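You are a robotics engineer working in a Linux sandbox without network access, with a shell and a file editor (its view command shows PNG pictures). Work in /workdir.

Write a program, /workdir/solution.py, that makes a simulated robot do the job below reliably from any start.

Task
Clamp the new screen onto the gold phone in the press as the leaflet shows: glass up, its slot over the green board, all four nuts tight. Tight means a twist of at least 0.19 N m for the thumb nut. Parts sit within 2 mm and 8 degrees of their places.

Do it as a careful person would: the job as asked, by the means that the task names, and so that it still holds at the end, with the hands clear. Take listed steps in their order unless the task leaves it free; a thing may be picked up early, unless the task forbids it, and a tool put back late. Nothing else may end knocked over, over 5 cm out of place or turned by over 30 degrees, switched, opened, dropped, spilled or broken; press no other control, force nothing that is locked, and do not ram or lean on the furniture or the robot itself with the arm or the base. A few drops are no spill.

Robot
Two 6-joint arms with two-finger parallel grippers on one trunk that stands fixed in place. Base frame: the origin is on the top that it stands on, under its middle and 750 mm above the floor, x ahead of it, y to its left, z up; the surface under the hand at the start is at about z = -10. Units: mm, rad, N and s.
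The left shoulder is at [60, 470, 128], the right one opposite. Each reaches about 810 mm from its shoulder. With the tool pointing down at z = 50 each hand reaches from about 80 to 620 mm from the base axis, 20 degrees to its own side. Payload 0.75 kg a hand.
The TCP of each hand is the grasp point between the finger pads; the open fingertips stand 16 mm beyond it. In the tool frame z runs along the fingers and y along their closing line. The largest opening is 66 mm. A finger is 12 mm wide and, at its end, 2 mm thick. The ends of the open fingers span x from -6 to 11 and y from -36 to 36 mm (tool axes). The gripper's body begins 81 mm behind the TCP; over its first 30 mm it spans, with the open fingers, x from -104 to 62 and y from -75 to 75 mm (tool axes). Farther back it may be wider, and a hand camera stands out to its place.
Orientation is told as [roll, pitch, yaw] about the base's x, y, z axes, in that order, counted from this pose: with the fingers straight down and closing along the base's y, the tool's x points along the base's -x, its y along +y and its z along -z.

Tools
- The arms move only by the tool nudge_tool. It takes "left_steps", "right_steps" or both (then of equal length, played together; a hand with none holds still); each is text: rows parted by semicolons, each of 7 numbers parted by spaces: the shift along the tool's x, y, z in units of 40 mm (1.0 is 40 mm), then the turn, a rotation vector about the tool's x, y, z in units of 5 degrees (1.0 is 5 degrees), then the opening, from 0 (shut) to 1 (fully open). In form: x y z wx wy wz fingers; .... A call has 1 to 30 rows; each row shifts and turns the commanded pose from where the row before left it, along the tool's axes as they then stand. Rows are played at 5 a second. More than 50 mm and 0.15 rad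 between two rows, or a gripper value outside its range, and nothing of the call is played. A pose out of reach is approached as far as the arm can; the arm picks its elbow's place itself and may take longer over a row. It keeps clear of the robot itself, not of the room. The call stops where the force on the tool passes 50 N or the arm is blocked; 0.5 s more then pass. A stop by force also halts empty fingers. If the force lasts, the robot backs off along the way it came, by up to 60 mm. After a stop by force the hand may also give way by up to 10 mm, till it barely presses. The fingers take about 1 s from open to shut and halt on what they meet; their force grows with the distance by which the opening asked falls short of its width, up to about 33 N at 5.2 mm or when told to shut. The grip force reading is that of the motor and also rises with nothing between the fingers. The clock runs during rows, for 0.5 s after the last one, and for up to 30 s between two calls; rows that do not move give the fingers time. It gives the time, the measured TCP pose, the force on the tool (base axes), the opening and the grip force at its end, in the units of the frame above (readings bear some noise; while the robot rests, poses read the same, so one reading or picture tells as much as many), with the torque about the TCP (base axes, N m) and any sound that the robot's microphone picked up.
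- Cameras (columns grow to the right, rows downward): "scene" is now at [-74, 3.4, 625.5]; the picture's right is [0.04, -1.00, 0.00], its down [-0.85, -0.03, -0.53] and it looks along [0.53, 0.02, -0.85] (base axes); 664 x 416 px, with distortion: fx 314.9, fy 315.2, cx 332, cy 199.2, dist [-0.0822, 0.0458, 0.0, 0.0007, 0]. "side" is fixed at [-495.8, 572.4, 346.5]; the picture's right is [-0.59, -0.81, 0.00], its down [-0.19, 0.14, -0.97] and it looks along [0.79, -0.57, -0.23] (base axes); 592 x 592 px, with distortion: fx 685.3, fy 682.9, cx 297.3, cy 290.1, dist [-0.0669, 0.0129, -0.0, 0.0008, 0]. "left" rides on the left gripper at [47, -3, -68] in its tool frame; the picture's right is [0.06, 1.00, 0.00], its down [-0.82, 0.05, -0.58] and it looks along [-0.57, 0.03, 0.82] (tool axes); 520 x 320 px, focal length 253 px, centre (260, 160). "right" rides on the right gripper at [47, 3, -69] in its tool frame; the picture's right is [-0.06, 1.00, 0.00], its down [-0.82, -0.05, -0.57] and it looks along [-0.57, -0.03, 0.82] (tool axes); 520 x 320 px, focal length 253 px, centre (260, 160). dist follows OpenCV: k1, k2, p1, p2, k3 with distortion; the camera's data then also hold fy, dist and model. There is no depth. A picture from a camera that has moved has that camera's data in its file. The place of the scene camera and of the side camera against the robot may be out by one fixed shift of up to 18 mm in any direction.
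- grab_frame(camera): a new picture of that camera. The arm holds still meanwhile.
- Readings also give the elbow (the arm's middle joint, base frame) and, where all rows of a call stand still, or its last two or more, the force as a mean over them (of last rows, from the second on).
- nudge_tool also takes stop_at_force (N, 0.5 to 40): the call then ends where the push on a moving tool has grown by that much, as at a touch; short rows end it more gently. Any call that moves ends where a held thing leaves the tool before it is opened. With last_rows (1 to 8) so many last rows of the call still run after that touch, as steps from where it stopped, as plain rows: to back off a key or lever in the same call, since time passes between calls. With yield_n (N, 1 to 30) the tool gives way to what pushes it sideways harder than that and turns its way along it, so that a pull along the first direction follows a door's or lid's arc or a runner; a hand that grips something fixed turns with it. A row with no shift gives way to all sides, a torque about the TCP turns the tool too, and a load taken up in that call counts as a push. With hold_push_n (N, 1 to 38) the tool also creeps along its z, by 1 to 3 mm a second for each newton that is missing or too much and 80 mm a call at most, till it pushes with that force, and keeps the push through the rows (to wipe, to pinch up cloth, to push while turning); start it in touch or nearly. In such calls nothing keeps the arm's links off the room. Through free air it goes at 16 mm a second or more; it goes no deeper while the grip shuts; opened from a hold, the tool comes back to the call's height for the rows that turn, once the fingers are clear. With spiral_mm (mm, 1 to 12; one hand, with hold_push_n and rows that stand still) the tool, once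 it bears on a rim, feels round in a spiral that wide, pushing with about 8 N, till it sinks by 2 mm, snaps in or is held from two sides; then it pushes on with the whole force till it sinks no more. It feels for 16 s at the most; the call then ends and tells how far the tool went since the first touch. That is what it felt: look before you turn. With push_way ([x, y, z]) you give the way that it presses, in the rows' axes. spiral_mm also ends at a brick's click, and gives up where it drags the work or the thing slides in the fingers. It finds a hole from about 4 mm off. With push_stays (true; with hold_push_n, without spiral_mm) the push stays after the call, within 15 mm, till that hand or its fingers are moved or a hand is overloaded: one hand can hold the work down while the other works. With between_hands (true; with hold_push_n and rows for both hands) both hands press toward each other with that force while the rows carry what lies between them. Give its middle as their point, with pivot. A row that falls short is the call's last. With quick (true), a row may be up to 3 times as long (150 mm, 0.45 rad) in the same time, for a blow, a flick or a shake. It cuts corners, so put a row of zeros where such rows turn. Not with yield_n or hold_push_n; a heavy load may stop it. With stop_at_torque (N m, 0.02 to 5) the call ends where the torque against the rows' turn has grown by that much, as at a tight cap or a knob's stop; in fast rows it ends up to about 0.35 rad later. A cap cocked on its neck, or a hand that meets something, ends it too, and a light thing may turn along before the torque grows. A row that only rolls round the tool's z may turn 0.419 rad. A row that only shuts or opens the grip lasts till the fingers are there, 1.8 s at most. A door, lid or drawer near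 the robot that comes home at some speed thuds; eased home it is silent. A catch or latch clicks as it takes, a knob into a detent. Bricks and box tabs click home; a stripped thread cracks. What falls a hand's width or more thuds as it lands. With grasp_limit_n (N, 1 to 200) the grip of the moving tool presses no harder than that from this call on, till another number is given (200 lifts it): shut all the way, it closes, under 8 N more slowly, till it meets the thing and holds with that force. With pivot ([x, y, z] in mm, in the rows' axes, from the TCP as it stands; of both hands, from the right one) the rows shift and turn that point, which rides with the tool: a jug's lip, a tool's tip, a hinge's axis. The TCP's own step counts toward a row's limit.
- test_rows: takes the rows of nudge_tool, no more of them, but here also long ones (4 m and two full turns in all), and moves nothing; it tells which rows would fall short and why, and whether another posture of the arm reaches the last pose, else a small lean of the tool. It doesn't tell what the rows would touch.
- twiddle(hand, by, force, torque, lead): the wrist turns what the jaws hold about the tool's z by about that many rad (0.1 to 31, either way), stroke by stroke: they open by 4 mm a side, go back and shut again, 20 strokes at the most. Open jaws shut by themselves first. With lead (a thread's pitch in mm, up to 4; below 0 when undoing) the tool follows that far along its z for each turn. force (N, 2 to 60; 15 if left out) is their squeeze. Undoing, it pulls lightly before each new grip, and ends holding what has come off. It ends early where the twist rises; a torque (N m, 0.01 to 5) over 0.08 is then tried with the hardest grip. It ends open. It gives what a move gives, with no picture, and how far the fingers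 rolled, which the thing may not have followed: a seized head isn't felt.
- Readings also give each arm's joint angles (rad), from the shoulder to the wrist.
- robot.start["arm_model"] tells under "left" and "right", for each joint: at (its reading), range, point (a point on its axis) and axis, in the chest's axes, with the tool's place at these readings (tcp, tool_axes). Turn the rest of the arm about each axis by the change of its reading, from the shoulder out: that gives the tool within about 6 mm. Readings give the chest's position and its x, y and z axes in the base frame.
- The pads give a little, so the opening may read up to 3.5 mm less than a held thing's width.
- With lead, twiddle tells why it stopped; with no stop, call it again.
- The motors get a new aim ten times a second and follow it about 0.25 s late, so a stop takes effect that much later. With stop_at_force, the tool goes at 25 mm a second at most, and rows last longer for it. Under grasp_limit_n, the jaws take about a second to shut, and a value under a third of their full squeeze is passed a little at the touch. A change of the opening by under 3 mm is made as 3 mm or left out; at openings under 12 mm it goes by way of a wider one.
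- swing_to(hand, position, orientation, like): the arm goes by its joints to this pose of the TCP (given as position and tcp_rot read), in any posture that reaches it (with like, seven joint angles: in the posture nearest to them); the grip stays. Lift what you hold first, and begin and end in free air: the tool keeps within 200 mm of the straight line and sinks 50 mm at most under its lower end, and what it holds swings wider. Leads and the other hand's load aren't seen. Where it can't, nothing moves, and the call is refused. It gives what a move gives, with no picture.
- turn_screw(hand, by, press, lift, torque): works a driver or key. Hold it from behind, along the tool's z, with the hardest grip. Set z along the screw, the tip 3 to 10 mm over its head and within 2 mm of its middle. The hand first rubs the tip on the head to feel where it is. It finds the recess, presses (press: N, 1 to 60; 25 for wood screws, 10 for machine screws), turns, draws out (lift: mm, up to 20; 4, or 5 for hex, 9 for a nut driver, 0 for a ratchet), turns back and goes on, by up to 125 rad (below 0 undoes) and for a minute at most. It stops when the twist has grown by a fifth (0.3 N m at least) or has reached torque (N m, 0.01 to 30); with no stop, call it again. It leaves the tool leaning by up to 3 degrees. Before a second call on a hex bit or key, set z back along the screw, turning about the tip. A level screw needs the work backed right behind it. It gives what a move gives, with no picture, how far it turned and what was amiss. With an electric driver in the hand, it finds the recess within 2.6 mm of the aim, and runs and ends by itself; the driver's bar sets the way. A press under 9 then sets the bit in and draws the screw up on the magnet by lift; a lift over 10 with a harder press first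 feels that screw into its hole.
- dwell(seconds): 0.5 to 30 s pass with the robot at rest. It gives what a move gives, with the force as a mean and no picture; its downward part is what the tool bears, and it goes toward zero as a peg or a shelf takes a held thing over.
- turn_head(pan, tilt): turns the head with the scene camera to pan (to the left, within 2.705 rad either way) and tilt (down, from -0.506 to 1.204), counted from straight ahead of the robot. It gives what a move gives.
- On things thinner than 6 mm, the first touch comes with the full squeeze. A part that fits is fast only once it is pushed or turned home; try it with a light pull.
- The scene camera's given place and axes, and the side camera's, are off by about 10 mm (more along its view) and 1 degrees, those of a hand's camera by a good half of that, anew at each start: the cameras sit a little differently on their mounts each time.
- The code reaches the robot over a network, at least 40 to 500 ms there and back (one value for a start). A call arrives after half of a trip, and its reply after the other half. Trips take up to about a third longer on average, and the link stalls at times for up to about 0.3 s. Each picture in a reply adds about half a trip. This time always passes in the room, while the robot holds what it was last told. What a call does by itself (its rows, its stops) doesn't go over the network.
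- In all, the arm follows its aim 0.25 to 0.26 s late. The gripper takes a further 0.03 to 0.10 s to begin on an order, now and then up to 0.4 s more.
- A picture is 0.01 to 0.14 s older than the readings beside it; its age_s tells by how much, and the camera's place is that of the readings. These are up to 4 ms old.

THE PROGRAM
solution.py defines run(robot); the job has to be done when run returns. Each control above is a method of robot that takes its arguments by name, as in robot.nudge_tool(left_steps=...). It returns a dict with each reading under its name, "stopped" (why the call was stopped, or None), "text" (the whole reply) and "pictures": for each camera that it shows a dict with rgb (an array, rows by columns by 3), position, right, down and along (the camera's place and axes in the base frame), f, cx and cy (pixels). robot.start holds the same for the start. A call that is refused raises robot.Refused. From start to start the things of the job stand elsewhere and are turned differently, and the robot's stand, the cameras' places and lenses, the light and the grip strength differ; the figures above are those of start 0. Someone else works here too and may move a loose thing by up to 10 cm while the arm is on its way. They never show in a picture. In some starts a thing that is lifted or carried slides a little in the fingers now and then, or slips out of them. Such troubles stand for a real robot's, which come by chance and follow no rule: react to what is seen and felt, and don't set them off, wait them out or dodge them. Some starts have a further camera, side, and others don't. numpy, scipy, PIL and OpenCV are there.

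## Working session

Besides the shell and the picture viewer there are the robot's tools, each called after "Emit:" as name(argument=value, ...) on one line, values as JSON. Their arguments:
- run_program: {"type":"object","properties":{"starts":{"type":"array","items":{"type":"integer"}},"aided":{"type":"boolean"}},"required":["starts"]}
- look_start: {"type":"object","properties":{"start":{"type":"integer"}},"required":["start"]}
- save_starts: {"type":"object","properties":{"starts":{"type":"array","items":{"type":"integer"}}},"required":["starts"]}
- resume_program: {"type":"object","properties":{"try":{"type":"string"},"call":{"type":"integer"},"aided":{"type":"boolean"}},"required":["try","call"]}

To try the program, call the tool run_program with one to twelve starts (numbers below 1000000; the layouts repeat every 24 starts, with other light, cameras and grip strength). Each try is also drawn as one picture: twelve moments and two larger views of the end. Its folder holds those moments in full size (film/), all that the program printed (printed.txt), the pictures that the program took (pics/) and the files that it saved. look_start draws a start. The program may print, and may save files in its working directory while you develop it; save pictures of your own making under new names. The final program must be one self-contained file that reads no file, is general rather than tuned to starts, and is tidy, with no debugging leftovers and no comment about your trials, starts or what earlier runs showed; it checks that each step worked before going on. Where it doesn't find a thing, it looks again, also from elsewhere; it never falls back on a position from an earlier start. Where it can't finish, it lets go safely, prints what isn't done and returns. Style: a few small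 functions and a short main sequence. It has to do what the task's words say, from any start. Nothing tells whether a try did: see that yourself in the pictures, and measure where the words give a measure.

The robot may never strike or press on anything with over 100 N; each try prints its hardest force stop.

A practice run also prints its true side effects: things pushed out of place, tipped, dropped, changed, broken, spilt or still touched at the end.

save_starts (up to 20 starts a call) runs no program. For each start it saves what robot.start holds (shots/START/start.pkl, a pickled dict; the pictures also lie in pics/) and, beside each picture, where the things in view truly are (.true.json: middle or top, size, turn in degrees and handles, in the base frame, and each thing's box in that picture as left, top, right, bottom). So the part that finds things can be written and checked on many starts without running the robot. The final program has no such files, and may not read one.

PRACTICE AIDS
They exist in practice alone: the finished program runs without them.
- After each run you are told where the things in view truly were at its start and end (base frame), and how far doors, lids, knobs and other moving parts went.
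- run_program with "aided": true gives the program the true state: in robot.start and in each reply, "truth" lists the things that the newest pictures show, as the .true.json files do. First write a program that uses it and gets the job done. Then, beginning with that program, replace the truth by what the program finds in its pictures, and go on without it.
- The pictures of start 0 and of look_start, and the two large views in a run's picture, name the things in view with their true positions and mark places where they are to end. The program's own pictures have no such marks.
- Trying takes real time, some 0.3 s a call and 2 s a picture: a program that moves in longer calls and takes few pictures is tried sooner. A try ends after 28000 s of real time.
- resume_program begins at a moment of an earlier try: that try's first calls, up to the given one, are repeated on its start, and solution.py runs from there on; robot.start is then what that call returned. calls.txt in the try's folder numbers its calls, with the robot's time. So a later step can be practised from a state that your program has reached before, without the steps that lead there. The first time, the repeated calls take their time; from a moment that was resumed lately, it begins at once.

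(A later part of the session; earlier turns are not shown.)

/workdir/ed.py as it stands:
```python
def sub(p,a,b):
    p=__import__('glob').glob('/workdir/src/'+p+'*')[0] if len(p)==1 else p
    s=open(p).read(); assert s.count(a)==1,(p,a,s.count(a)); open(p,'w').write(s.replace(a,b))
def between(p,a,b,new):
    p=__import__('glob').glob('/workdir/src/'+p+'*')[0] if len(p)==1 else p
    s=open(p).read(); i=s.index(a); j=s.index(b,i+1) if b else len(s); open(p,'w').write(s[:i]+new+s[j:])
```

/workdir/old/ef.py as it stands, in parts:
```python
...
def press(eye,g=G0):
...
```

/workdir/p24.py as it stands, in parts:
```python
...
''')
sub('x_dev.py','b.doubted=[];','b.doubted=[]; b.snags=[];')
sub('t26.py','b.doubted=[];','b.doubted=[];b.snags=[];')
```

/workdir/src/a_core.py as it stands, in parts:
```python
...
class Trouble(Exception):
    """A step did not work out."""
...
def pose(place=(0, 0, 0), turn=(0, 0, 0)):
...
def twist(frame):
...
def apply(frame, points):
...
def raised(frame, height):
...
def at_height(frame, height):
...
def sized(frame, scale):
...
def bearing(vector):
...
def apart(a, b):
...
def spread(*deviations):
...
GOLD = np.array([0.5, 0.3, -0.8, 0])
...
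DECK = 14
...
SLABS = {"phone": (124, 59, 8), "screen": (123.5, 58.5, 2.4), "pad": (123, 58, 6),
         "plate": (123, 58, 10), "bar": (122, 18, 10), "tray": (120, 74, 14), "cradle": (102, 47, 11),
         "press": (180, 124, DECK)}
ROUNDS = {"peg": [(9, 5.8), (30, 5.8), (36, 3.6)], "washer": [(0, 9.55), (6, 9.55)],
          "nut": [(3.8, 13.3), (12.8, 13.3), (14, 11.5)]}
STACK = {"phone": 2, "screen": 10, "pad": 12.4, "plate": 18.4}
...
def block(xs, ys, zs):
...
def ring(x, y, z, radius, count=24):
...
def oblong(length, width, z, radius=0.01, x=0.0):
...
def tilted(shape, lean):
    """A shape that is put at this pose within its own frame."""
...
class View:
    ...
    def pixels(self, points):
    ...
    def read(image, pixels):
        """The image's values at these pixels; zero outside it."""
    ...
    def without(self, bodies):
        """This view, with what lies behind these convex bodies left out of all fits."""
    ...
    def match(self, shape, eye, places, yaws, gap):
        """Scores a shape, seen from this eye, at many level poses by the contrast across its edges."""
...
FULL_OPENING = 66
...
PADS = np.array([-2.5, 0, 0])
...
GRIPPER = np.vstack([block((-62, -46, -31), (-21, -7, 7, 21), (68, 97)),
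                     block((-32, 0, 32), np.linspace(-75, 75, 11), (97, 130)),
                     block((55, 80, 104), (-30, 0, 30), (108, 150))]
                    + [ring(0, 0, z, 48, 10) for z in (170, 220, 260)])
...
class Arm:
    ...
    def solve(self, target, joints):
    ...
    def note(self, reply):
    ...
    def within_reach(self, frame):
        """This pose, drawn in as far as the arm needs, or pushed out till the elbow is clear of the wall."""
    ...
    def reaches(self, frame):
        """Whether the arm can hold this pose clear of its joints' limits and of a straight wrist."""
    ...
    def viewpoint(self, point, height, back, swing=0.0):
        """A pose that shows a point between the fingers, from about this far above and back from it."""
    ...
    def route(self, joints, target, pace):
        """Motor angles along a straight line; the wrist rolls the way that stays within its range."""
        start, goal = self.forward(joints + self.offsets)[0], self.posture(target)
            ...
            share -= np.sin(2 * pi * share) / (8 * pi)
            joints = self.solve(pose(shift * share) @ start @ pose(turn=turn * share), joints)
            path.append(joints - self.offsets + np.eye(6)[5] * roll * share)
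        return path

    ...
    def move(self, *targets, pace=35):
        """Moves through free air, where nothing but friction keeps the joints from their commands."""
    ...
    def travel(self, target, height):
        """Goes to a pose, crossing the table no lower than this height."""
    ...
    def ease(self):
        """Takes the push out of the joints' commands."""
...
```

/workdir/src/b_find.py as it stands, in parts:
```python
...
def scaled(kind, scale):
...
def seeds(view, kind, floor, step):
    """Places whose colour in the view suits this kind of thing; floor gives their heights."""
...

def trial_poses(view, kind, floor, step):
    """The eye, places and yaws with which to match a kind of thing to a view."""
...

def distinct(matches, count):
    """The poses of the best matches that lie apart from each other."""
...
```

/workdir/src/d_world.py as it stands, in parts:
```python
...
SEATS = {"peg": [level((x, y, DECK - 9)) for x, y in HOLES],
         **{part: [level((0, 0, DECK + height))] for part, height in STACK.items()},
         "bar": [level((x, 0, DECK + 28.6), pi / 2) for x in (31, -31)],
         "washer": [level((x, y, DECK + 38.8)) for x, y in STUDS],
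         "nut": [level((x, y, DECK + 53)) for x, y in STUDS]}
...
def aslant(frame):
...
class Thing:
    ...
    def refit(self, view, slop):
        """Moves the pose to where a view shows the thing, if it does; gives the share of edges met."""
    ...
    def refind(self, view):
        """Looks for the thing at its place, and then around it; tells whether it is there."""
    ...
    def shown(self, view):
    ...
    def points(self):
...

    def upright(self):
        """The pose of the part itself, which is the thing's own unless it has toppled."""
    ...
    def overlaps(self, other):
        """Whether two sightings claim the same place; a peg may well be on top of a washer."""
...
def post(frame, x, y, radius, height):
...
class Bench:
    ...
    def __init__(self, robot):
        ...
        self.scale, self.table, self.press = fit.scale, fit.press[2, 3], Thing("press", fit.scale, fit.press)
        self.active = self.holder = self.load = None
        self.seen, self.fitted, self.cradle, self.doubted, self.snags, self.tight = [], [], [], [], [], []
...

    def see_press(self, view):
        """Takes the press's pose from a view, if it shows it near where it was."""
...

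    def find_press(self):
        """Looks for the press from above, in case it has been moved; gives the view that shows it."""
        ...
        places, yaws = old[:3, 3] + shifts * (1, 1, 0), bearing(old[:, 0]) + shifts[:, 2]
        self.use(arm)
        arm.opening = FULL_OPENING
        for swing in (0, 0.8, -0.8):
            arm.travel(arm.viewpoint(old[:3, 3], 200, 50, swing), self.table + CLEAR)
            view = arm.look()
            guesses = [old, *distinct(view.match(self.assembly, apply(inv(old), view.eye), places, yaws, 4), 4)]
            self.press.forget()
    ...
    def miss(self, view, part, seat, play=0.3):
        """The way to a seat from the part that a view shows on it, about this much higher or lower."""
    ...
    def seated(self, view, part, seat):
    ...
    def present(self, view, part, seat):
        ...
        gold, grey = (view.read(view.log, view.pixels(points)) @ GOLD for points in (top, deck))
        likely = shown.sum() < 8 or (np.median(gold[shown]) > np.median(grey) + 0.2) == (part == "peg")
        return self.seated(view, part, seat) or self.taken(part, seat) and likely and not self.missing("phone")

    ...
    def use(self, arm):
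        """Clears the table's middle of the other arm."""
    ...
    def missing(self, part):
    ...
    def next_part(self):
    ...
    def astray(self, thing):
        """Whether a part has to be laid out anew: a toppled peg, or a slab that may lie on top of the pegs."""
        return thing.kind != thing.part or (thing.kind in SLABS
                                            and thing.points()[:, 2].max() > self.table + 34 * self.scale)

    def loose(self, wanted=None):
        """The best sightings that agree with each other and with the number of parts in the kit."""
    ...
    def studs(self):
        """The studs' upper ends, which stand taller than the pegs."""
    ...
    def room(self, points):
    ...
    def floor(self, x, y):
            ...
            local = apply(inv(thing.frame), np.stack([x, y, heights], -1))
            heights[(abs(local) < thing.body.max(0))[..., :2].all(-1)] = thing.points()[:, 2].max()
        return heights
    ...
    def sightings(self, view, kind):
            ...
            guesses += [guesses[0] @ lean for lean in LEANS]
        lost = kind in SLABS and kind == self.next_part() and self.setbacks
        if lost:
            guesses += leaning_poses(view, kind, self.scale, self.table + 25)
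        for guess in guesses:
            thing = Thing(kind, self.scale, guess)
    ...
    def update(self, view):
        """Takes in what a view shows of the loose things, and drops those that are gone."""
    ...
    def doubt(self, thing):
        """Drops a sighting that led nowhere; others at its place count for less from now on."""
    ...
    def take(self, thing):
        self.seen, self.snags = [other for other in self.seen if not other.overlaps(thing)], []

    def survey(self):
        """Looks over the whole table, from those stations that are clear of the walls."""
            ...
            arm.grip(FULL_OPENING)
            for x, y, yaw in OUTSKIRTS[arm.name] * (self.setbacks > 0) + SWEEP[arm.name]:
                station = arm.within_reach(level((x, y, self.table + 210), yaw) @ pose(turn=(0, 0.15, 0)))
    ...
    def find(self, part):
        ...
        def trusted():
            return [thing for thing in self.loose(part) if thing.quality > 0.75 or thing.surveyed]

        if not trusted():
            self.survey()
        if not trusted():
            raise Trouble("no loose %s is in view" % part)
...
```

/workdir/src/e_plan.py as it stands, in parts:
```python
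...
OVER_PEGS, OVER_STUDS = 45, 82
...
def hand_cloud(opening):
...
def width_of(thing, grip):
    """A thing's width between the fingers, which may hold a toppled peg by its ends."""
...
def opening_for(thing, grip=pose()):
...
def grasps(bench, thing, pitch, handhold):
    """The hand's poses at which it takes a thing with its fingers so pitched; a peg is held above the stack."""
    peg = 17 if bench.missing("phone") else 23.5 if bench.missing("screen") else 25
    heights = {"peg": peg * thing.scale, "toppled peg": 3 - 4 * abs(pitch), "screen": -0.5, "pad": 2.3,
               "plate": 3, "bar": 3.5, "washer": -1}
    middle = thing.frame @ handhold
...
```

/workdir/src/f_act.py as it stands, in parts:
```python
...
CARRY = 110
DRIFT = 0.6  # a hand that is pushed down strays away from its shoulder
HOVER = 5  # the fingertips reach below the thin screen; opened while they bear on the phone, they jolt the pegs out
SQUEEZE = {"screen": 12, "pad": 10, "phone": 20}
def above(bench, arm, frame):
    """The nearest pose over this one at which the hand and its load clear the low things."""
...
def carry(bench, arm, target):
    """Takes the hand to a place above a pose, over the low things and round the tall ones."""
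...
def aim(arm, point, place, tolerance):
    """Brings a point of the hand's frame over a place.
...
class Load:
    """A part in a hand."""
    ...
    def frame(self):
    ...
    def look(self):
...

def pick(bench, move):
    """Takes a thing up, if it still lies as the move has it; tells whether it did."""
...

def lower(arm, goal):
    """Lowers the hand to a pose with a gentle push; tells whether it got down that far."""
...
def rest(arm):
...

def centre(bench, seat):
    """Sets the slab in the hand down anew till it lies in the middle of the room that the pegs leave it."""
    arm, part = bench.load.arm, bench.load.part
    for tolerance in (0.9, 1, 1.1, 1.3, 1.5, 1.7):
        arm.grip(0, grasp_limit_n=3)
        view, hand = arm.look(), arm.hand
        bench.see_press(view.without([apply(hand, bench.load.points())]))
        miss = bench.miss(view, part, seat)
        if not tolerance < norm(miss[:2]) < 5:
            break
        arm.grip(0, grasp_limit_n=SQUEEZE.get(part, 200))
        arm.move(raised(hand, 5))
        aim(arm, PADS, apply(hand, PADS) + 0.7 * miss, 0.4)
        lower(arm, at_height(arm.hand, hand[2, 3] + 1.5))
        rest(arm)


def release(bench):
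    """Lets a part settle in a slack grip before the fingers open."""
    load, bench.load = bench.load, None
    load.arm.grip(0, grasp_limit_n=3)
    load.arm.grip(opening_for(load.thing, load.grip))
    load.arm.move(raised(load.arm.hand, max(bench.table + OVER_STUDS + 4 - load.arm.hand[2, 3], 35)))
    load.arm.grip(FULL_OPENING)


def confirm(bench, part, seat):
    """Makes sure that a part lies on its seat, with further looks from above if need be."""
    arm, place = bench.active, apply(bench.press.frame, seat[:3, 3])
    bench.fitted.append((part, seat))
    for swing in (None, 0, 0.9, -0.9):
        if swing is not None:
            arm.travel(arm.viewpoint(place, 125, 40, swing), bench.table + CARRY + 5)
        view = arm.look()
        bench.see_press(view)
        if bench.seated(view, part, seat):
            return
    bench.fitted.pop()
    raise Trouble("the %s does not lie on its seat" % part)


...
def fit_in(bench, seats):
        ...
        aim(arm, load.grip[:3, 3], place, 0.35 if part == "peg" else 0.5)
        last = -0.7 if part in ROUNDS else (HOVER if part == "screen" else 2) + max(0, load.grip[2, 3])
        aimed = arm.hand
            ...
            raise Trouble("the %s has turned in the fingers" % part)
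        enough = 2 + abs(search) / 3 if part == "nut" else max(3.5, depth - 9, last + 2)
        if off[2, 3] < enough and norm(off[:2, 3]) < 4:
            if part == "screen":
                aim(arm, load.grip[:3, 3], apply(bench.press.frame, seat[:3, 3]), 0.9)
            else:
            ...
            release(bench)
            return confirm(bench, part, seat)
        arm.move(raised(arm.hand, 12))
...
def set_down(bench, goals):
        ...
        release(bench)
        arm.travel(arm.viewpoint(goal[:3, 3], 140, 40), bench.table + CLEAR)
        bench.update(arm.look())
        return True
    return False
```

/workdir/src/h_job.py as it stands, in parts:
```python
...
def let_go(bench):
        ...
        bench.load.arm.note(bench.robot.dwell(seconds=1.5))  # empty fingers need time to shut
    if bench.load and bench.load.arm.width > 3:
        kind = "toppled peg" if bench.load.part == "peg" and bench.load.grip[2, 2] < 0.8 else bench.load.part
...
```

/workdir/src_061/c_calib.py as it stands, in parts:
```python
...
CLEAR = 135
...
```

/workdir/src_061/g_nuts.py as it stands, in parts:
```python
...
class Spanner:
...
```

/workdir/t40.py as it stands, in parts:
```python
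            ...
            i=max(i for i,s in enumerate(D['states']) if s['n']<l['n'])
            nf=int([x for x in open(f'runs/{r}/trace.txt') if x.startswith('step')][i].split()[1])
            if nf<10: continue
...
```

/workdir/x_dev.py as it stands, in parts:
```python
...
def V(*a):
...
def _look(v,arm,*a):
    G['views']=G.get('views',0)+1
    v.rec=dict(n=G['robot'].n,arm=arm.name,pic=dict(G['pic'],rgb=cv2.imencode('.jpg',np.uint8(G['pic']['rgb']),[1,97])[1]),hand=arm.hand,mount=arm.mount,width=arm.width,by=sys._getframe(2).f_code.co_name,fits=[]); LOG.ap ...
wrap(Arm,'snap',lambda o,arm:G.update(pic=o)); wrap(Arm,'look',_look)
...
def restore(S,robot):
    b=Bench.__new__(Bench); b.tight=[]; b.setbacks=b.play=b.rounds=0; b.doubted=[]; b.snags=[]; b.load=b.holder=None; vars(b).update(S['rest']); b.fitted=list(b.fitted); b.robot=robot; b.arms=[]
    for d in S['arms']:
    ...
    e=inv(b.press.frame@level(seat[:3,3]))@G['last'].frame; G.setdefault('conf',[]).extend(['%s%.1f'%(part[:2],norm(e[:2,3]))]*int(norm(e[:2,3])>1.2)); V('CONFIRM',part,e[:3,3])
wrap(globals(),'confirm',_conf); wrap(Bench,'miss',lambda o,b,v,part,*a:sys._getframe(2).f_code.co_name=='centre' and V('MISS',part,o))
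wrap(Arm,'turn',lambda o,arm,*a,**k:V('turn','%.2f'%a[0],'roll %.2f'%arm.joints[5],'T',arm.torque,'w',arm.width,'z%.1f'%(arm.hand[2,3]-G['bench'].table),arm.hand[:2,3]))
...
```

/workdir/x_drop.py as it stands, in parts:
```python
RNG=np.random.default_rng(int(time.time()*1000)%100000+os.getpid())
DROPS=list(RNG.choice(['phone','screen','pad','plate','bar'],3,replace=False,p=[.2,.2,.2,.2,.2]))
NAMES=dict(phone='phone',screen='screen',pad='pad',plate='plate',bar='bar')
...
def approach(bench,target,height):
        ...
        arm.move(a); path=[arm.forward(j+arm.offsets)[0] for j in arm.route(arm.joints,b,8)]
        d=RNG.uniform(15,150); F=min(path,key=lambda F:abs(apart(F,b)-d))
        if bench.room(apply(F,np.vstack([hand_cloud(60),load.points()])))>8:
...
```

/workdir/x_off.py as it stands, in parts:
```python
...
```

```bash
cd /workdir && cat > t125.py <<'E'
from vl import *
import x_off
def go(r,a,b_):
    D=load(r); S=[s for s in D['states'] if s['n']<=a][-1]; b=x_off.restore(S,globals()); out=[]
    for l in D['log']:
        if l['n']<=a:
            for k,F,q in l['fits']:
                if k=='press' and q: b.press.frame=F
    for c in D['calls']:
        if a<=c[0]<=b_ and c[1]=='nudge_tool':
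            arm=b.arms['left_steps' in c[2]]; arm.note(c[3]); p=apply(inv(b.press.frame)@arm.hand,PADS)
            out.append('%d[%.1f %.1f %.1f]F%.0f w%.0f'%(c[0],p[0],p[1],p[2]-24*b.scale,arm.support,arm.width))
    print(r,'%.3f'%b.scale,*out)
for x in sys.argv[1:]: x=x.split(':'); go(x[0],int(x[1]),int(x[2]))
E
python t125.py 069_start123:704:709 061_start123:501:505 061_start128:514:518 061_start120:487:491 069_start6:807:814 069_start10:455:460 069_start12:589:594 069_start13:423:428 069_start128:595:600; ./tt 061_start123 496 499 | grep load
```

```text
069_start123 0.975 704[-0.5 0.2 8.4]F2 w56 705[-0.7 0.1 3.3]F3 w56 706[-0.9 -0.4 1.4]F-0 w56 708[-0.9 -0.8 1.4]F1 w56 709[-0.7 -0.9 1.3]F-1 w66
061_start123 0.975 501[-0.9 1.0 5.5]F3 w56 502[-0.8 1.5 1.3]F5 w56 503[-1.1 1.0 1.1]F2 w56 504[-1.1 1.2 1.1]F2 w56 505[-1.3 1.4 1.6]F1 w66
061_start128 0.945 514[-0.7 -1.4 5.6]F3 w55 515[-0.8 -1.8 1.4]F5 w55 516[-0.8 -1.8 1.3]F4 w55 517[-1.0 -2.0 1.3]F5 w55 518[-1.2 -2.9 0.7]F4 w66
061_start120 0.960 487[-1.6 0.1 2.4]F3 w56 488[-1.7 0.1 1.9]F5 w56 489[-2.0 0.2 1.9]F1 w56 490[-2.0 0.2 1.9]F2 w56 491[-2.5 0.2 0.5]F1 w66
069_start6 0.949 807[-2.7 -1.4 11.0]F4 w55 808[-2.7 -1.3 4.9]F3 w55 809[-2.8 -1.7 3.5]F1 w55 811[-1.0 -1.2 3.8]F2 w55 813[-0.6 -0.5 3.6]F3 w55 814[-1.6 -0.4 3.2]F2 w66
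069_start10 0.954 455[0.8 -0.3 7.2]F-2 w55 456[0.3 0.9 4.9]F3 w55 457[1.0 0.3 4.4]F2 w55 459[1.6 -0.1 3.7]F3 w56 460[1.6 -0.1 3.7]F-0 w66
069_start12 1.065 589[-0.1 0.2 6.9]F2 w62 590[-1.0 -0.4 4.2]F1 w62 591[-0.7 0.3 3.5]F2 w62 593[-0.4 1.0 3.6]F2 w62 594[-0.1 0.7 3.3]F0 w66
069_start13 1.020 423[0.1 -0.0 8.4]F2 w59 424[0.9 -0.6 4.5]F2 w59 425[-1.0 0.2 3.3]F0 w59 427[-2.4 0.5 2.2]F1 w59 428[-2.2 -0.1 2.2]F0 w66
069_start128 0.945 595[-0.6 0.9 11.1]F-0 w55 596[-0.6 0.9 6.5]F3 w55 597[0.2 0.4 5.1]F3 w55 599[0.3 0.3 4.1]F2 w55 600[0.3 0.4 3.1]F1 w66
 496 load 0.93 [-3.1 0.7 2.8] pitch 0.0
 499 load 0.93 [-3.1 0.7 2.8] pitch -0.0
```

```bash
cd /workdir; cat > t126.py <<'E'
from vl import *
import x_off,glob,re
def go(r):
    D=load(r); T=open(f'runs/{r}/trace.txt').read()
    for part in('pad','plate'):
        m=re.findall(r'(\d+) CONFIRM '+part,T)
        if not m: continue
        n=int(m[-1]); L=[l for l in D['log'] if l['n']<=n]; c=[l for l in L if l['by']=='centre'][-1]; f=L[-1]
        def rel(l,H):
            P=[F for k,F,q in l['fits'] if k=='press']; X=[(F,q) for k,F,q in l['fits'] if k==part]
            if not P or not X: return None
            return H[:2,:2].T@(X[-1][0]-P[-1])[:2,3],X[-1][0][2,3]-P[-1][2,3]-(DECK+STACK[part])*D['scale'],X[-1][1]
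        H=c['hand']; a,b=rel(c,H),rel(f,H)
        S=[s for s in D['states'] if s['n']>=n][0]; B=x_off.restore(S,globals()); nx=[l for l in D['log'] if l['n']>n and l['by']=='find_press'][:1]; t=''
        for l in nx:
            B.press.frame=[F for k,F,q in l['fits'] if k=='press'][-1]; t=-H[:2,:2].T@B.miss(recview(l),part,dict(B.fitted)[part])[:2]
        print(r[:3],r[9:],part[:3],'s%.2f'%D['scale'],'n',len([l for l in L if l['by']=='centre' and l['n']>n-75 and any(k==part for k,F,q in l['fits'])]),'held',a[0],'conf',b[0],'z%.1f'%b[1],'top',t)
for r in sorted(glob.glob('runs/06[19]_start*')):
    try: go(r[5:])
    except Exception as e: print(r,repr(e)[:50])
E
python t126.py | sort -k3,3 -s | sed 's/  */ /g'
```

```text
061 121 pad s1.06 n 4 held [ 0.23 -0.03] conf [-0.03 -0.42] z0.1 top [0.95 0.78]
061 122 pad s0.93 n 3 held [ 0.54 -0.87] conf [-0.32 -0.14] z1.7 top [ 1.55 -1.01]
061 123 pad s0.97 n 6 held [ 1.54 -0.98] conf [-1.58 -1. ] z1.8 top [-0.67 -0.26]
061 127 pad s1.04 n 3 held [ 0.15 -0.09] conf [ 0.87 -0.04] z0.6 top [ 1.18 -1.04]
061 128 pad s0.95 n 1 held [ 0.39 -0.51] conf [1.11 3.61] z-0.2 top [1.28 3.03]
061 134 pad s0.96 n 2 held [ 0.79 -0.37] conf [-0.32 0.96] z0.7 top [1.22 0.42]
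061 136 pad s0.95 n 6 held [1.15 0.44] conf [-0.02 1. ] z0.2 top [0.07 1. ]
061 139 pad s0.93 n 4 held [ 0.82 -0.8 ] conf [-0.75 0.04] z0.7 top [-1.06 -1.03]
061 140 pad s0.93 n 2 held [0.06 0.02] conf [-0.56 -1.17] z1.1 top [-1.08 -2.21]
061 143 pad s1.04 n 2 held [-0.42 0.06] conf [-1.6 -1.1] z1.1 top [-1.1 -1.86]
069 10 pad s0.95 n 4 held [0.73 0.11] conf [-0.44 0.65] z0.6 top [-1.11 -0.47]
069 12 pad s1.06 n 6 held [ 0.8 -0.27] conf [-2.22 -0.54] z0.6 top [-2.28 -1.34]
069 13 pad s1.02 n 4 held [ 0.71 -0.59] conf [-0.82 -0.41] z1.0 top [-1.06 -1.55]
069 6 pad s0.95 n 1 held [-0.46 -0.26] conf [-0.71 -0.2 ] z1.3 top [ 1.15 -0.38]
061 121 pla s1.06 n 6 held [0.81 1.54] conf [ 0.15 -0.07] z-0.4 top [-0.39 -0.34]
061 122 pla s0.93 n 2 held [-0.18 0.37] conf [-0.89 2.74] z-0.5 top [-1.12 2.7 ]
061 123 pla s0.97 n 2 held [-0. 0.84] conf [-0.29 0.85] z-0.2 top [-0.49 0.83]
061 127 pla s1.04 n 6 held [ 1.14 -1.61] conf [1.27 0.02] z-0.1 top [1.02 0.08]
061 128 pla s0.95 n 1 held [ 0.22 -0.36] conf [-0.56 -0.36] z-1.0 top [-1.45 -0.11]
061 134 pla s0.96 n 2 held [ 0.19 -0.3 ] conf [ 3.73 -0.03] z-1.2 top [-1.5 0.02]
061 136 pla s0.95 n 4 held [-0.49 0.25] conf [-0.95 -1.69] z-0.3 top [-1.24 -1.53]
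061 139 pla s0.93 n 4 held [0.73 0.22] conf [-0.3 0.24] z-0.5 top [-0.29 0.62]
061 140 pla s0.93 n 4 held [0.57 0.99] conf [-1.23 -0.75] z-0.7 top [-1.26 -0.31]
061 143 pla s1.04 n 2 held [ 0.25 -0.44] conf [ 0.26 -0.66] z-0.3 top [-0.04 -0.48]
069 10 pla s0.95 n 5 held [0.57 0.72] conf [3.11 1.02] z-0.8 top [-1.18 1.31]
069 12 pla s1.06 n 1 held [-0.61 0.06] conf [-2.43 0.27] z-0.3 top [-2.74 0.49]
069 13 pla s1.02 n 6 held [0.35 0.07] conf [-0.56 0.04] z-0.3 top [-1.11 0.17]
069 6 pla s0.95 n 1 held [-0.04 0.37] conf [-0.49 0.55] z-0.2 top [-0.54 0.34]
```

```bash
cd /workdir; ls runs/061_start122 runs/061_start122/film | head -40; ls runs/061_start122/pics | tail -4; n=$(grep -n "CONFIRM plate" runs/061_start122/trace.txt | tail -1 | awk '{print $2}'); ./tt 061_start122 $((n-14)) $n | grep -v "refit press"; n=$(grep -n "CONFIRM plate" runs/069_start12/trace.txt | tail -1 | awk '{print $2}'); ./tt 069_start12 $((n-11)) $n | grep -v "refit press"
```

```text
runs/061_start122:
calls.txt
film
film.png
log.pkl
pics
printed.txt
solution.py
trace.txt

runs/061_start122/film:
00_0s.png
01_85s.png
02_154s.png
03_321s.png
04_499s.png
05_855s.png
06_1055s.png
07_1454s.png
08_1796s.png
09_2448s.png
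10_2858s.png
11_3246s.png
996_left.json
996_left.png
998_left.json
998_left.png
 817 grip 53.3 31.0
 818 move z36.6 [ 0.7 -1.6 -0.6 -0.4 -0.1 -0.1] F [-0.8 -0.1 -6.6]
 820 trim [-1. 2.6] moved [-0.2 3.4]
 822 trim [-0.4 -0.4] moved [-0.3 0.1]
 823 lower z30.6 [-0.8 -0.4 1. 0.1 0.2 -0.1] F [0.3 2.1 1.8]
 824 rest z30.1 [ 0. -0.2 1.3 0.1 0. -0. ] F [ 0.8 10.2 7.9]
 825 grip 53.8 4.8
 826 refit plate 0.94 [-0.3 0.3 -0.3 0. -0. -0.3] z30.0
 826 MISS plate [ 0.3 -0.3 0.3]
 827 grip 53.8 4.7
 828 grip 65.0 0.1
 829 move z86.0 [ 2.8 -2.7 0.1 0.2 0.2 0.3] F [-0.7 -1.4 -4.5]
 830 grip 65.8 0.0
 831 refit plate 1.00 [-1.2 2.6 -0.5 -0. -0. -0.2] z29.8
 831 CONFIRM plate [-1. 2.7 -0.5]
step 10 bar call 831 t 1332
 801 trim [ 0.2 -0.5] moved [-0. -0.1]
 802 lower z44.7 [ 0.8 -0.1 2.3 0.2 -0.1 0. ] F [0.2 0.4 1.9]
 803 lower z38.7 [ 0.7 -1. 1.5 0.1 -0.2 0. ] F [-0.9 -1.9 1.1]
 804 rest z38.7 [-0.2 -0.4 1. -0.1 0.1 0. ] F [ 0.5 -0.4 1.1]
 805 grip 61.6 4.8
 806 refit plate 0.77 [-0.1 -0.6 0.4 0.3 -0. 0.2] z34.9
 806 MISS plate [ 0.1 0.6 -0.4]
 807 grip 61.6 4.7
 808 grip 66.0 0.0
 809 move z86.0 [ 1.8 -0.1 5.5 0.2 -0.5 -0.2] F [ 0.6 0.3 -4. ]
 810 grip 66.0 0.1
 811 refit plate 0.92 [-0.4 -2.5 -0.3 -0. 0. 0.2] z34.2
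 811 CONFIRM plate [-2.5 0.3 -0.4]
step 10 bar call 811 t 1802
```

```bash
cd /workdir && cat > p25.py <<'E'
from ed import *
# hover
between('f','HOVER = 5','SQUEEZE','HOVER = 7\nPARALLAX = 0.9  # a slab between the fingers shows only its far end, and seems this much farther off\n')
sub('f','''(HOVER if part == "screen" else 2) + max(0, load.grip[2, 3])''','''HOVER + load.grip[2, 3] if part == "screen" else 2''')
between('f','''            if part == "screen":
                aim(''','''            return confirm''','''            let_go_on(bench, seat)
''')
sub('f','max(3.5, depth - 9, last + 2)','max(3.5, depth - 9, last + 1)')
sub('e','''"screen": -0.5, "pad": 2.3,
               "plate": 3,''','''"phone": 1.5, "screen": -0.5,
               "pad": 2.3, "plate": 3,''')
# seize
between('f','def pick(bench, move):','def lower(','''def seize(bench, arm, thing, target):
    """Lowers the hand to the pose that target gives and shuts it on a thing; tells whether that was there."""
    arm.grip(opening_for(thing, inv(target()) @ thing.upright()))
    top = thing.top()
    arm.move(above(bench, arm, target()), at_height(target(), max(bench.table + OVER_PEGS, top + 31)))
    arm.move(at_height(target(), top + 6))
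    if not thing.refind(arm.look()) or (thing.kind == "peg" and abs(thing.top() - top) > 11):
        return False
    aim(arm, PADS, apply(target(), PADS), 0.7 if thing.part in STACK else 1.5)
    flat = thing.kind == "screen" and thing.points()[:, 2].min() < bench.table + 6.5
    lower(arm, at_height(arm.hand, target()[2, 3] + (-0.5 if flat else 1.5)))
    if arm.hand[2, 3] > target()[2, 3] + (3.5 if thing.kind == "screen" else 2.5) or not thing.refit(arm.look(), 3):
        bench.doubted.append(thing)
        bench.snags += [post(raised(arm.hand, -5), PADS[0], side * arm.width / 2, 2, 8) for side in (1, -1)]
        raise Trouble("the fingers do not get round the %s" % thing.part)
    aim(arm, PADS, apply(target(), PADS), 1.5)
    grip = inv(target()) @ thing.upright()
    grip[[0, 2], 3] = (inv(arm.hand) @ thing.upright())[[0, 2], 3]
    arm.grip(0, grasp_limit_n=SQUEEZE.get(thing.part, 200))
    if arm.width > width_of(thing, grip) + 1:  # fingertips that bear on the table can stall
        arm.ease()
        arm.grip(0)
    bench.load = Load(bench, arm, thing, grip)
    return True


def pick(bench, move):
    """Takes a thing up, if it still lies as the move has it; tells whether it did."""
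    arm, thing, axis = move.arm, move.thing, move.thing.upright()[:3, 2]

    def target():
        return min(grasps(bench, thing, *move.style), key=lambda hand: norm((hand - move.pick)[:3, :3]))

    arm.opening = FULL_OPENING
    behind = above(bench, arm, move.pick @ pose((-35 * (thing.part in SLABS), 0, 0)))
    carry(bench, arm, behind if bench.room(apply(behind, hand_cloud(FULL_OPENING))) > 12 else move.pick)
    bench.update(arm.look())
    shift, turn = norm(twist(inv(move.pick) @ target()).reshape(2, 3), axis=1)
    if thing not in bench.seen:
        bench.doubt(thing)
    if thing not in bench.loose() or shift > 10 or turn > 0.3 or axis @ thing.upright()[:3, 2] < 0:
        return False
    if not seize(bench, arm, thing, target) or arm.width < 3:
        bench.doubt(thing)
        bench.load = None
        arm.grip(opening_for(thing))
        arm.move(raised(arm.hand, 40))
        return False
    bench.take(thing)
    arm.move(raised(arm.hand, 25))
    bench.load.look()
    return True


''')
sub('d','''    def upright(self):''','''    def top(self):
        return self.points()[:, 2].max()

    def upright(self):''')
sub('d','''(thing.kind in SLABS
                                            and thing.points()[:, 2].max() > self.table + 34 * self.scale)''','''(thing.kind in SLABS and thing.top() > self.table + 34 * self.scale)''')
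sub('d','.all(-1)] = thing.points()[:, 2].max()','.all(-1)] = thing.top()')
between('f','def centre(bench, seat):','def confirm(','''def centre(bench, seat):
    """Sets the slab in the hand down anew till it lies in the middle of the room that the pegs leave it."""
    arm, part = bench.load.arm, bench.load.part
    for tolerance in (0.9, 1, 1.1, 1.2, 1.3, 1.5):
        arm.grip(0, grasp_limit_n=3)
        view, hand = arm.look(), arm.hand
        bench.see_press(view.without([apply(hand, bench.load.points())]))
        miss = bench.miss(view, part, seat) + PARALLAX * hand[:3, 0]
        if not tolerance < norm(miss[:2]) < 5:
            break
        arm.grip(0, grasp_limit_n=SQUEEZE.get(part, 200))
        arm.move(raised(hand, 5))
        aim(arm, PADS, apply(hand, PADS) + 0.7 * miss, 0.4)
        lower(arm, at_height(arm.hand, hand[2, 3] + 1.5))
        rest(arm)


def release(bench):
    """Lets a part settle in a slack grip before the fingers open."""
    load, bench.load = bench.load, None
    load.arm.grip(0, grasp_limit_n=3)
    load.arm.grip(opening_for(load.thing, load.grip))
    load.arm.move(raised(load.arm.hand, max(bench.table + OVER_STUDS + 4 - load.arm.hand[2, 3], 35)))
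    load.arm.grip(FULL_OPENING)


def release_centred(bench, seat):
    """Lets go of a slab in the middle of its seat, and takes it again if it shifts as the fingers leave it."""
    arm, thing, grip = bench.load.arm, bench.load.thing, bench.load.grip
    for tolerance in (1.5, 1.6, 1.8, np.inf):
        centre(bench, seat)
        release(bench)
        view = bench.view_of(arm, apply(bench.press.frame, seat[:3, 3]), 125)
        bench.see_press(view)
        miss = bench.miss(view, thing.part, seat)
        if not tolerance < norm(miss[:2]) < 5:
            break
        thing.frame = pose(-miss) @ bench.press.frame @ seat
        thing.doubt = spread(0.3, 1.5, 0.3, 0.003, 0.003, 0.02)
        if not seize(bench, arm, thing, lambda: thing.frame @ inv(grip)):
            break


def let_go_on(bench, seat):
    """Leaves the part in the hand on the seat to which it has been lowered.

    The fingertips reach below the thin screen, and jolt the pegs out if they open while they bear
    on the phone. So the screen is let go between the pegs, a little above its seat.
    """
    load, arm, place = bench.load, bench.load.arm, apply(bench.press.frame, seat[:3, 3])
    if load.part == "screen":
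        aim(arm, load.grip[:3, 3], place, 0.9)
        for _ in range(3):
            arm.grip(0)
            if apply(arm.hand, hand_cloud(arm.width))[:, 2].min() > place[2] + HOVER / 2:
                break
            arm.move(raised(arm.hand, 2.5))
        return release(bench)
    if load.part in STACK:
        lower(arm, raised(arm.hand, place[2] + 3 - load.frame[2, 3]))
    rest(arm)
    return release_centred(bench, seat) if load.part in ("pad", "plate") else release(bench)


''')
sub('f','''        if swing is not None:
            arm.travel(arm.viewpoint(place, 125, 40, swing), bench.table + CARRY + 5)
        view = arm.look()
''','''        view = arm.look() if swing is None else bench.view_of(arm, place, 125, swing)
''')
sub('f','''        arm.travel(arm.viewpoint(goal[:3, 3], 140, 40), bench.table + CLEAR)
        bench.update(arm.look())
''','''        bench.update(bench.view_of(arm, goal[:3, 3], 140))
''')
sub('d','''    def see_press(self, view):''','''    def view_of(self, arm, point, height, swing=0.0):
        """Looks at a point with an empty hand, from about this far above it."""
        self.use(arm)
        arm.opening = FULL_OPENING
        arm.travel(arm.viewpoint(point, height, 20 + 0.15 * height, swing), self.table + CLEAR - 15)
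        return arm.look()

    def see_press(self, view):''')
sub('d','''        self.use(arm)
        arm.opening = FULL_OPENING
        for swing in (0, 0.8, -0.8):
            arm.travel(arm.viewpoint(old[:3, 3], 200, 50, swing), self.table + CLEAR)
            view = arm.look()
''','''        for swing in (0, 0.8, -0.8):
            view = self.view_of(arm, old[:3, 3], 200, swing)
''')
# the place where a slab was lost
sub('d','self.active = self.holder = self.load = None','self.active = self.holder = self.load = self.fall = None')
sub('d','''        lost = kind in SLABS and kind == self.next_part() and self.setbacks
        if lost:
            guesses += leaning_poses(view, kind, self.scale, self.table + 25)
''','''        lost = kind in SLABS and kind == self.next_part() and self.fall is not None
        if lost:
            guesses += leaning_poses(view, kind, self.scale, self.fall + (0, 0, 25))
''')
sub('d','''        self.seen, self.snags = [other for other in self.seen if not other.overlaps(thing)], []
''','''        self.seen, self.snags, self.fall = [other for other in self.seen if not other.overlaps(thing)], [], None
''')
sub('d','OUTSKIRTS[arm.name] * (self.setbacks > 0)','OUTSKIRTS[arm.name] * (self.setbacks > 1 and self.next_part() == "peg")')
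sub('d','''        if not trusted():
            self.survey()
''','''        for swing in (0, 0.9, -0.9):
            if not trusted() and self.fall is not None:
                station = self.active.viewpoint(self.fall, 200, 50, swing)
                if self.active.reaches(station) and self.room(apply(station, GRIPPER)) > 20:
                    self.update(self.view_of(self.active, self.fall, 200, swing))
        if not trusted():
            self.survey()
''')
sub('d','thing.quality > 0.75 or thing.surveyed]','thing.quality > 0.75 - 0.15 * aslant(thing.frame)\n                    or thing.surveyed]')
between('b','def trial_poses','def distinct','''def trial_poses(view, kind, places, step):
    """The eye, places and yaws with which to match a kind of thing to a view."""
    if kind in ROUNDS:
        return np.array([200, 0, 330]), places, bearing((view.eye - places).T)
    turns = {"leaflet": np.arange(-0.6, 0.6, 0.04), "toppled peg": np.arange(0, 2 * pi, 0.2)}.get(
        kind, np.arange(0, 2 * pi if kind in ("phone", "screen") else pi, step / 60))
    return np.array([0, 0, 2000]), np.repeat(places, len(turns), axis=0), np.tile(turns, len(places))


def likely_poses(view, kind, scale, floor, step, count):
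    """Level poses at which the view may show a kind of thing, best first."""
    trials = trial_poses(view, kind, seeds(view, kind, floor, step), step)
    return distinct(view.match(scaled(kind, scale), *trials, 0.8 * step), count)


def leaning_poses(view, kind, scale, place):
    """Poses at which the view may show a slab that leans on something near this place."""
    places = seeds(view, kind, lambda x, y: place[2], 7)
    trials, matches = trial_poses(view, kind, places[norm(places - place, axis=1) < 90], 7), []
    for turn in block(np.linspace(-0.5, 0.5, 5), np.linspace(-0.44, 0.56, 5), 0):
        best = view.match(tilted(scaled(kind, scale), pose(turn=turn)), *trials, 5)[:1]
        matches += [(frame @ pose(turn=turn), score) for frame, score in best]
    return [frame for frame, score in sorted(matches, key=lambda match: -match[1])[:6] if score > 0.25]


''')
sub('h','''    if bench.load and bench.load.arm.width > 3:''','''        bench.fall = at_height(bench.load.frame, bench.table)[:3, 3] if bench.load.arm.width < 3 else None
    if bench.load and bench.fall is None:''')
sub('x_dev.py','b.load=b.holder=None;','b.load=b.holder=b.fall=None;')
sub('t26.py','b.load=b.holder=None;','b.load=b.holder=b.fall=None;')
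sub('x_dev.py',"co_name=='centre' and V(","co_name in('centre','release_centred') and V(sys._getframe(2).f_code.co_name,")
sub('x_dev.py',"by=sys._getframe(2).f_code.co_name,fits","by=sys._getframe(2+(sys._getframe(2).f_code.co_name=='view_of')).f_code.co_name,fits")
E
python p25.py && ./mk && python lint.py | tail -3; ./tt 061_start134 1166 1180; echo; ./tt 061_start136 752 760
```

```text
1896 solution.py
undefined top size
undefined top self
long []
 1166 move z110.0 [ 4.8 0.3 -8.9 1.3 -0.7 0.3] F [-4.8 18.5 -3. ]
 1167 load 0.97 [-1.9 -0.5 -2.4] pitch 24.8
 1167 refit press 0.85 [-0.6 0.5 -0.8 0.2 -0. -0.2] z-0.2
 1168 move z89.8 [-0.7 0.7 -6.2 0.5 0.5 0.3] F [ 5.2 -20.8 0.2]
 1169 move z75.8 [ 0.2 0.3 1.3 -0. 0. -0.1] F [ 4.8 -18.4 1.4]
 1170 load 1.00 [-1.8 -0.5 -2.6] pitch 24.7
 1170 refit press 0.83 [-0. 0. 0.4 -0.1 0. -0. ] z0.3
 1172 trim [-0.3 0.8] moved [-0.3 1. ]
 1173 lower z68.7 [ 0.9 -0.6 5.8 -0.3 -0.2 0.1] F [ 2.2 -3.8 2.9]
 !! stopped 1174 row 4 (left hand): the force on the tool passed its limit at 50 N (the readings
 1174 lower z66.7 [-0.1 -0.5 1.3 -0.2 -0.3 0. ] F [ 0.5 -4.4 0.5]
 1175 lower z64.4 [-0.1 -0.5 3.6 -0.3 -0.2 0. ] F [-3.8 9.7 6.2]
 1176 lower z62.4 [-0.1 -0.5 5.6 -0.4 -0.1 -0. ] F [-2.1 2.8 8.2]
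 1177 load 0.06 1.00 0.97 [-3.6 -0.6 -2.7] pitch 23.9
 1178 rest z66.6 [ 0.2 -0.5 1.6 0. -0.1 -0.2] F [ 0.6 -7.2 9.4]
 1179 grip 24.4 4.0
 1180 grip 37.2 0.0

 756 bar [ 15. -247.] q0.97 right 0 [0. 0. 0.] cost 1.0 
 757 move z190.0 [-3. -1.1 1.4 -0.9 -0.6 -0. ] F [ 6.5 -3.3 3.7]
 !! stopped 758 row 16 (right hand): the arm was blocked (upper arm on something outside); the 
 758 move z110.0 [ 172.9 -119.8 50.6 0.6 0.5 -90.7] F [-2.1 -2.8 -2.7]
 TROUBLE 758 move
Setback: the right arm was stopped: stopped in row 16 (right hand): the arm was blocked (upper arm on something outside); the commanded pose
 759 grip 65.7 0.1
 760 move z160.6 [-0.9 -2.3 0. -0.2 0.1 -0.1] F [-5.2 -2.6 -3.1]
```

```bash
cd /workdir && python - <<'E'
from ed import *
sub('a','''            joints = self.solve(pose(shift * share) @ start @ pose(turn=turn * share), joints)
''','''            frame = pose(shift * share) @ start @ pose(turn=turn * share)
            safe = self.within_reach(frame)
            joints = self.solve(safe if apart(safe, frame) > 10 else frame, joints)
''')
sub('a','"""Motor angles along a straight line; the wrist rolls','"""Motor angles along a straight line, bent round the shoulder; the wrist rolls')
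sub('a','the wrist rolls the way that stays within its range.','the wrist rolls within its range.')
E
./mk; python lint.py | tail -1; for s in 136 140; do echo == $s; awk '/swivel/{t=t" "int($7*100)} /turn /{if(t!="")t=t" |"} /TIGHT True/{print $1,$4,$5,$6,$7,":",substr(t,length(t)>130?length(t)-130:1); t=""} /TIGHT False/{t=""}' runs/061_start$s/trace.txt | tail -9; done
```

```text
1898 solution.py
long []
== 136
1600 [-29.4 -45.5] 6.0 yaw :  15 17 24 28 53 41 27 50 42 24 50 34 21 56 | | 25
1671 [29.4 45.5] 5.7 yaw :  41 43 48 50 52
1714 [ 29.4 -45.5] 7.0 :  25 46 | | 24 39 26 | | 20 35 14
1802 [-29.4 45.5] 12.6 yaw :  21 34 24 47 | | 30 54 46 31 34 47 37 28 49 35
1913 [29.4 45.5] 7.8 yaw :  48 49 52 47 35 | | 28 26 49 | | 43 28 33 51
1979 [ 29.4 -45.5] 10.7 :  27 39 34 | | 21 33 | | 23 44 35 27 | | 18 35 17 | | 26 50 38 23 54
2038 [-29.4 -45.5] 11.9 yaw :  18 37 25 47 | | 25 49 31 37 42 | | 27 50 33
== 140
2046 [-28.9 -44.8] 17.3 yaw :  18 18 21 22 20 14 | | 20 32 34 36 41 45 44 49 42 34 32 56
2084 [ 28.9 -44.8] 17.1 :  23 24 37 53 51
2118 [28.9 44.8] 18.3 yaw :  19 21 17 43 43 35 20 41 36 30 54 43 24 54
2164 [-28.9 44.8] 19.3 yaw :  32 34 57 46 | | 41 25 53 | | 39 30 57 49
2204 [28.9 44.8] 20.2 yaw :  55 46 34 37 | | 55 42 34 | | 45 39 34 30 42
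2244 [ 28.9 -44.8] 18.6 :  30 52 37 21 | | 27 44 | | 28 53 44
2275 [-28.9 -44.8] 17.7 yaw :  33 62
```

```bash
cd /workdir && cat > t127.py <<'E'
from vl import *
import x_off,glob
from multiprocessing import Pool
def go(r):
  D=load(r); R=[]
  for l in D['log']:
    if l['by']=='find_press':
        S=[s for s in D['states'] if s['n']<=l['n']][-1]; b=x_off.restore(S,globals())
        if not 7<=len(b.fitted)<=10 or b.missing('peg') or l['n']>S['n']+5: continue
        for k,F,q in l['fits']:
            if k=='press': b.press.frame=F
        v=recview(l)
        for i,seat in enumerate(sized(s,b.scale) for s in SEATS['peg']):
            top=apply(b.press.frame@seat,b.scale*ring(0,0,34,3.5)); shown=v.read(v.without(b.studs()).free,v.pixels(top))>.99
            deck=apply(b.press.frame,b.scale*oblong(165,105,DECK)); gold,grey=(v.read(v.log,v.pixels(p))@GOLD for p in (top,deck))
            g=gold[shown] if shown.sum() else gold
            R.append((r[:3]+r[9:],l['n'],len(b.fitted),i,int(b.seated(v,'peg',seat)),int(shown.sum()),round(float(np.median(g)-np.median(grey)),2),round(float(np.percentile(g,20)-np.median(grey)),2)))
  return R
if __name__=='__main__':
    R=sum(Pool(2).map(go,[r[5:] for r in glob.glob('runs/06[19]_start*')]),[])
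    print(len(R),sum(x[4] for x in R),sum(x[5]<8 for x in R))
    for x in sorted([x for x in R if x[5]>=8],key=lambda x:x[7])[:22]: print(*x)
E
python t127.py
```

```text
708 621 0
06910 595 8 5 0 24 -0.51 -0.52
061122 713 8 4 0 24 -0.3 -0.49
061122 715 8 4 0 24 -0.31 -0.49
069128 678 8 5 0 24 -0.46 -0.46
06912 664 8 4 0 24 -0.33 -0.45
06912 664 8 5 0 24 -0.45 -0.45
061128 561 9 3 0 24 -0.27 -0.45
06910 595 8 3 0 24 -0.04 -0.37
061128 869 9 3 0 24 0.01 -0.09
061128 871 9 3 0 24 0.01 -0.05
069123 716 8 0 0 24 0.0 -0.01
061123 662 9 4 0 24 -0.01 -0.01
069123 716 8 1 0 23 0.0 -0.0
061123 512 8 4 0 24 -0.0 -0.0
061123 662 9 0 0 24 0.01 0.0
061120 497 8 4 0 24 -0.0 -0.0
061123 512 8 0 0 24 0.01 0.01
061120 710 8 0 0 24 0.03 0.02
061128 523 8 3 0 24 0.25 0.09
061122 834 10 1 1 24 0.48 0.16
061136 660 10 2 1 24 0.47 0.17
061123 1605 10 3 1 24 0.39 0.2
```

```bash
cd /workdir && python - <<'E'
from ed import *
sub('d','''        likely = shown.sum() < 8 or (np.median(gold[shown]) > np.median(grey) + 0.2) == (part == "peg")
''','''        golden = np.mean(gold[shown] > np.median(grey) + 0.15) if shown.sum() > 7 else part == "peg"
        likely = golden > 0.8 if part == "peg" else golden < 0.6
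''')
sub('x_drop.py',"DROPS=list(RNG.choice(['phone','screen','pad','plate','bar'],3,replace=False,p=[.2,.2,.2,.2,.2]))","DROPS=['pad']")
sub('x_drop.py',"RNG.uniform(15,150)","RNG.uniform(70,110)")
E
./dev "stop=12,limit=1700" x_drop.py; python lint.py | tail -1; timeout 300 python t26.py 0 | cut -c1-300; timeout 200 python t52.py 2>&1 | tail -2 | cut -c1-200
```

```text
2046 solution.py
long []
0: peg l 0.3 [0. 0.] 5 | toppled peg l 0.6 [4. 0.] 6 RELAY| 10s 57
The screen is clamped and all four nuts are tight.
13 [577] 17.357322454452515
```

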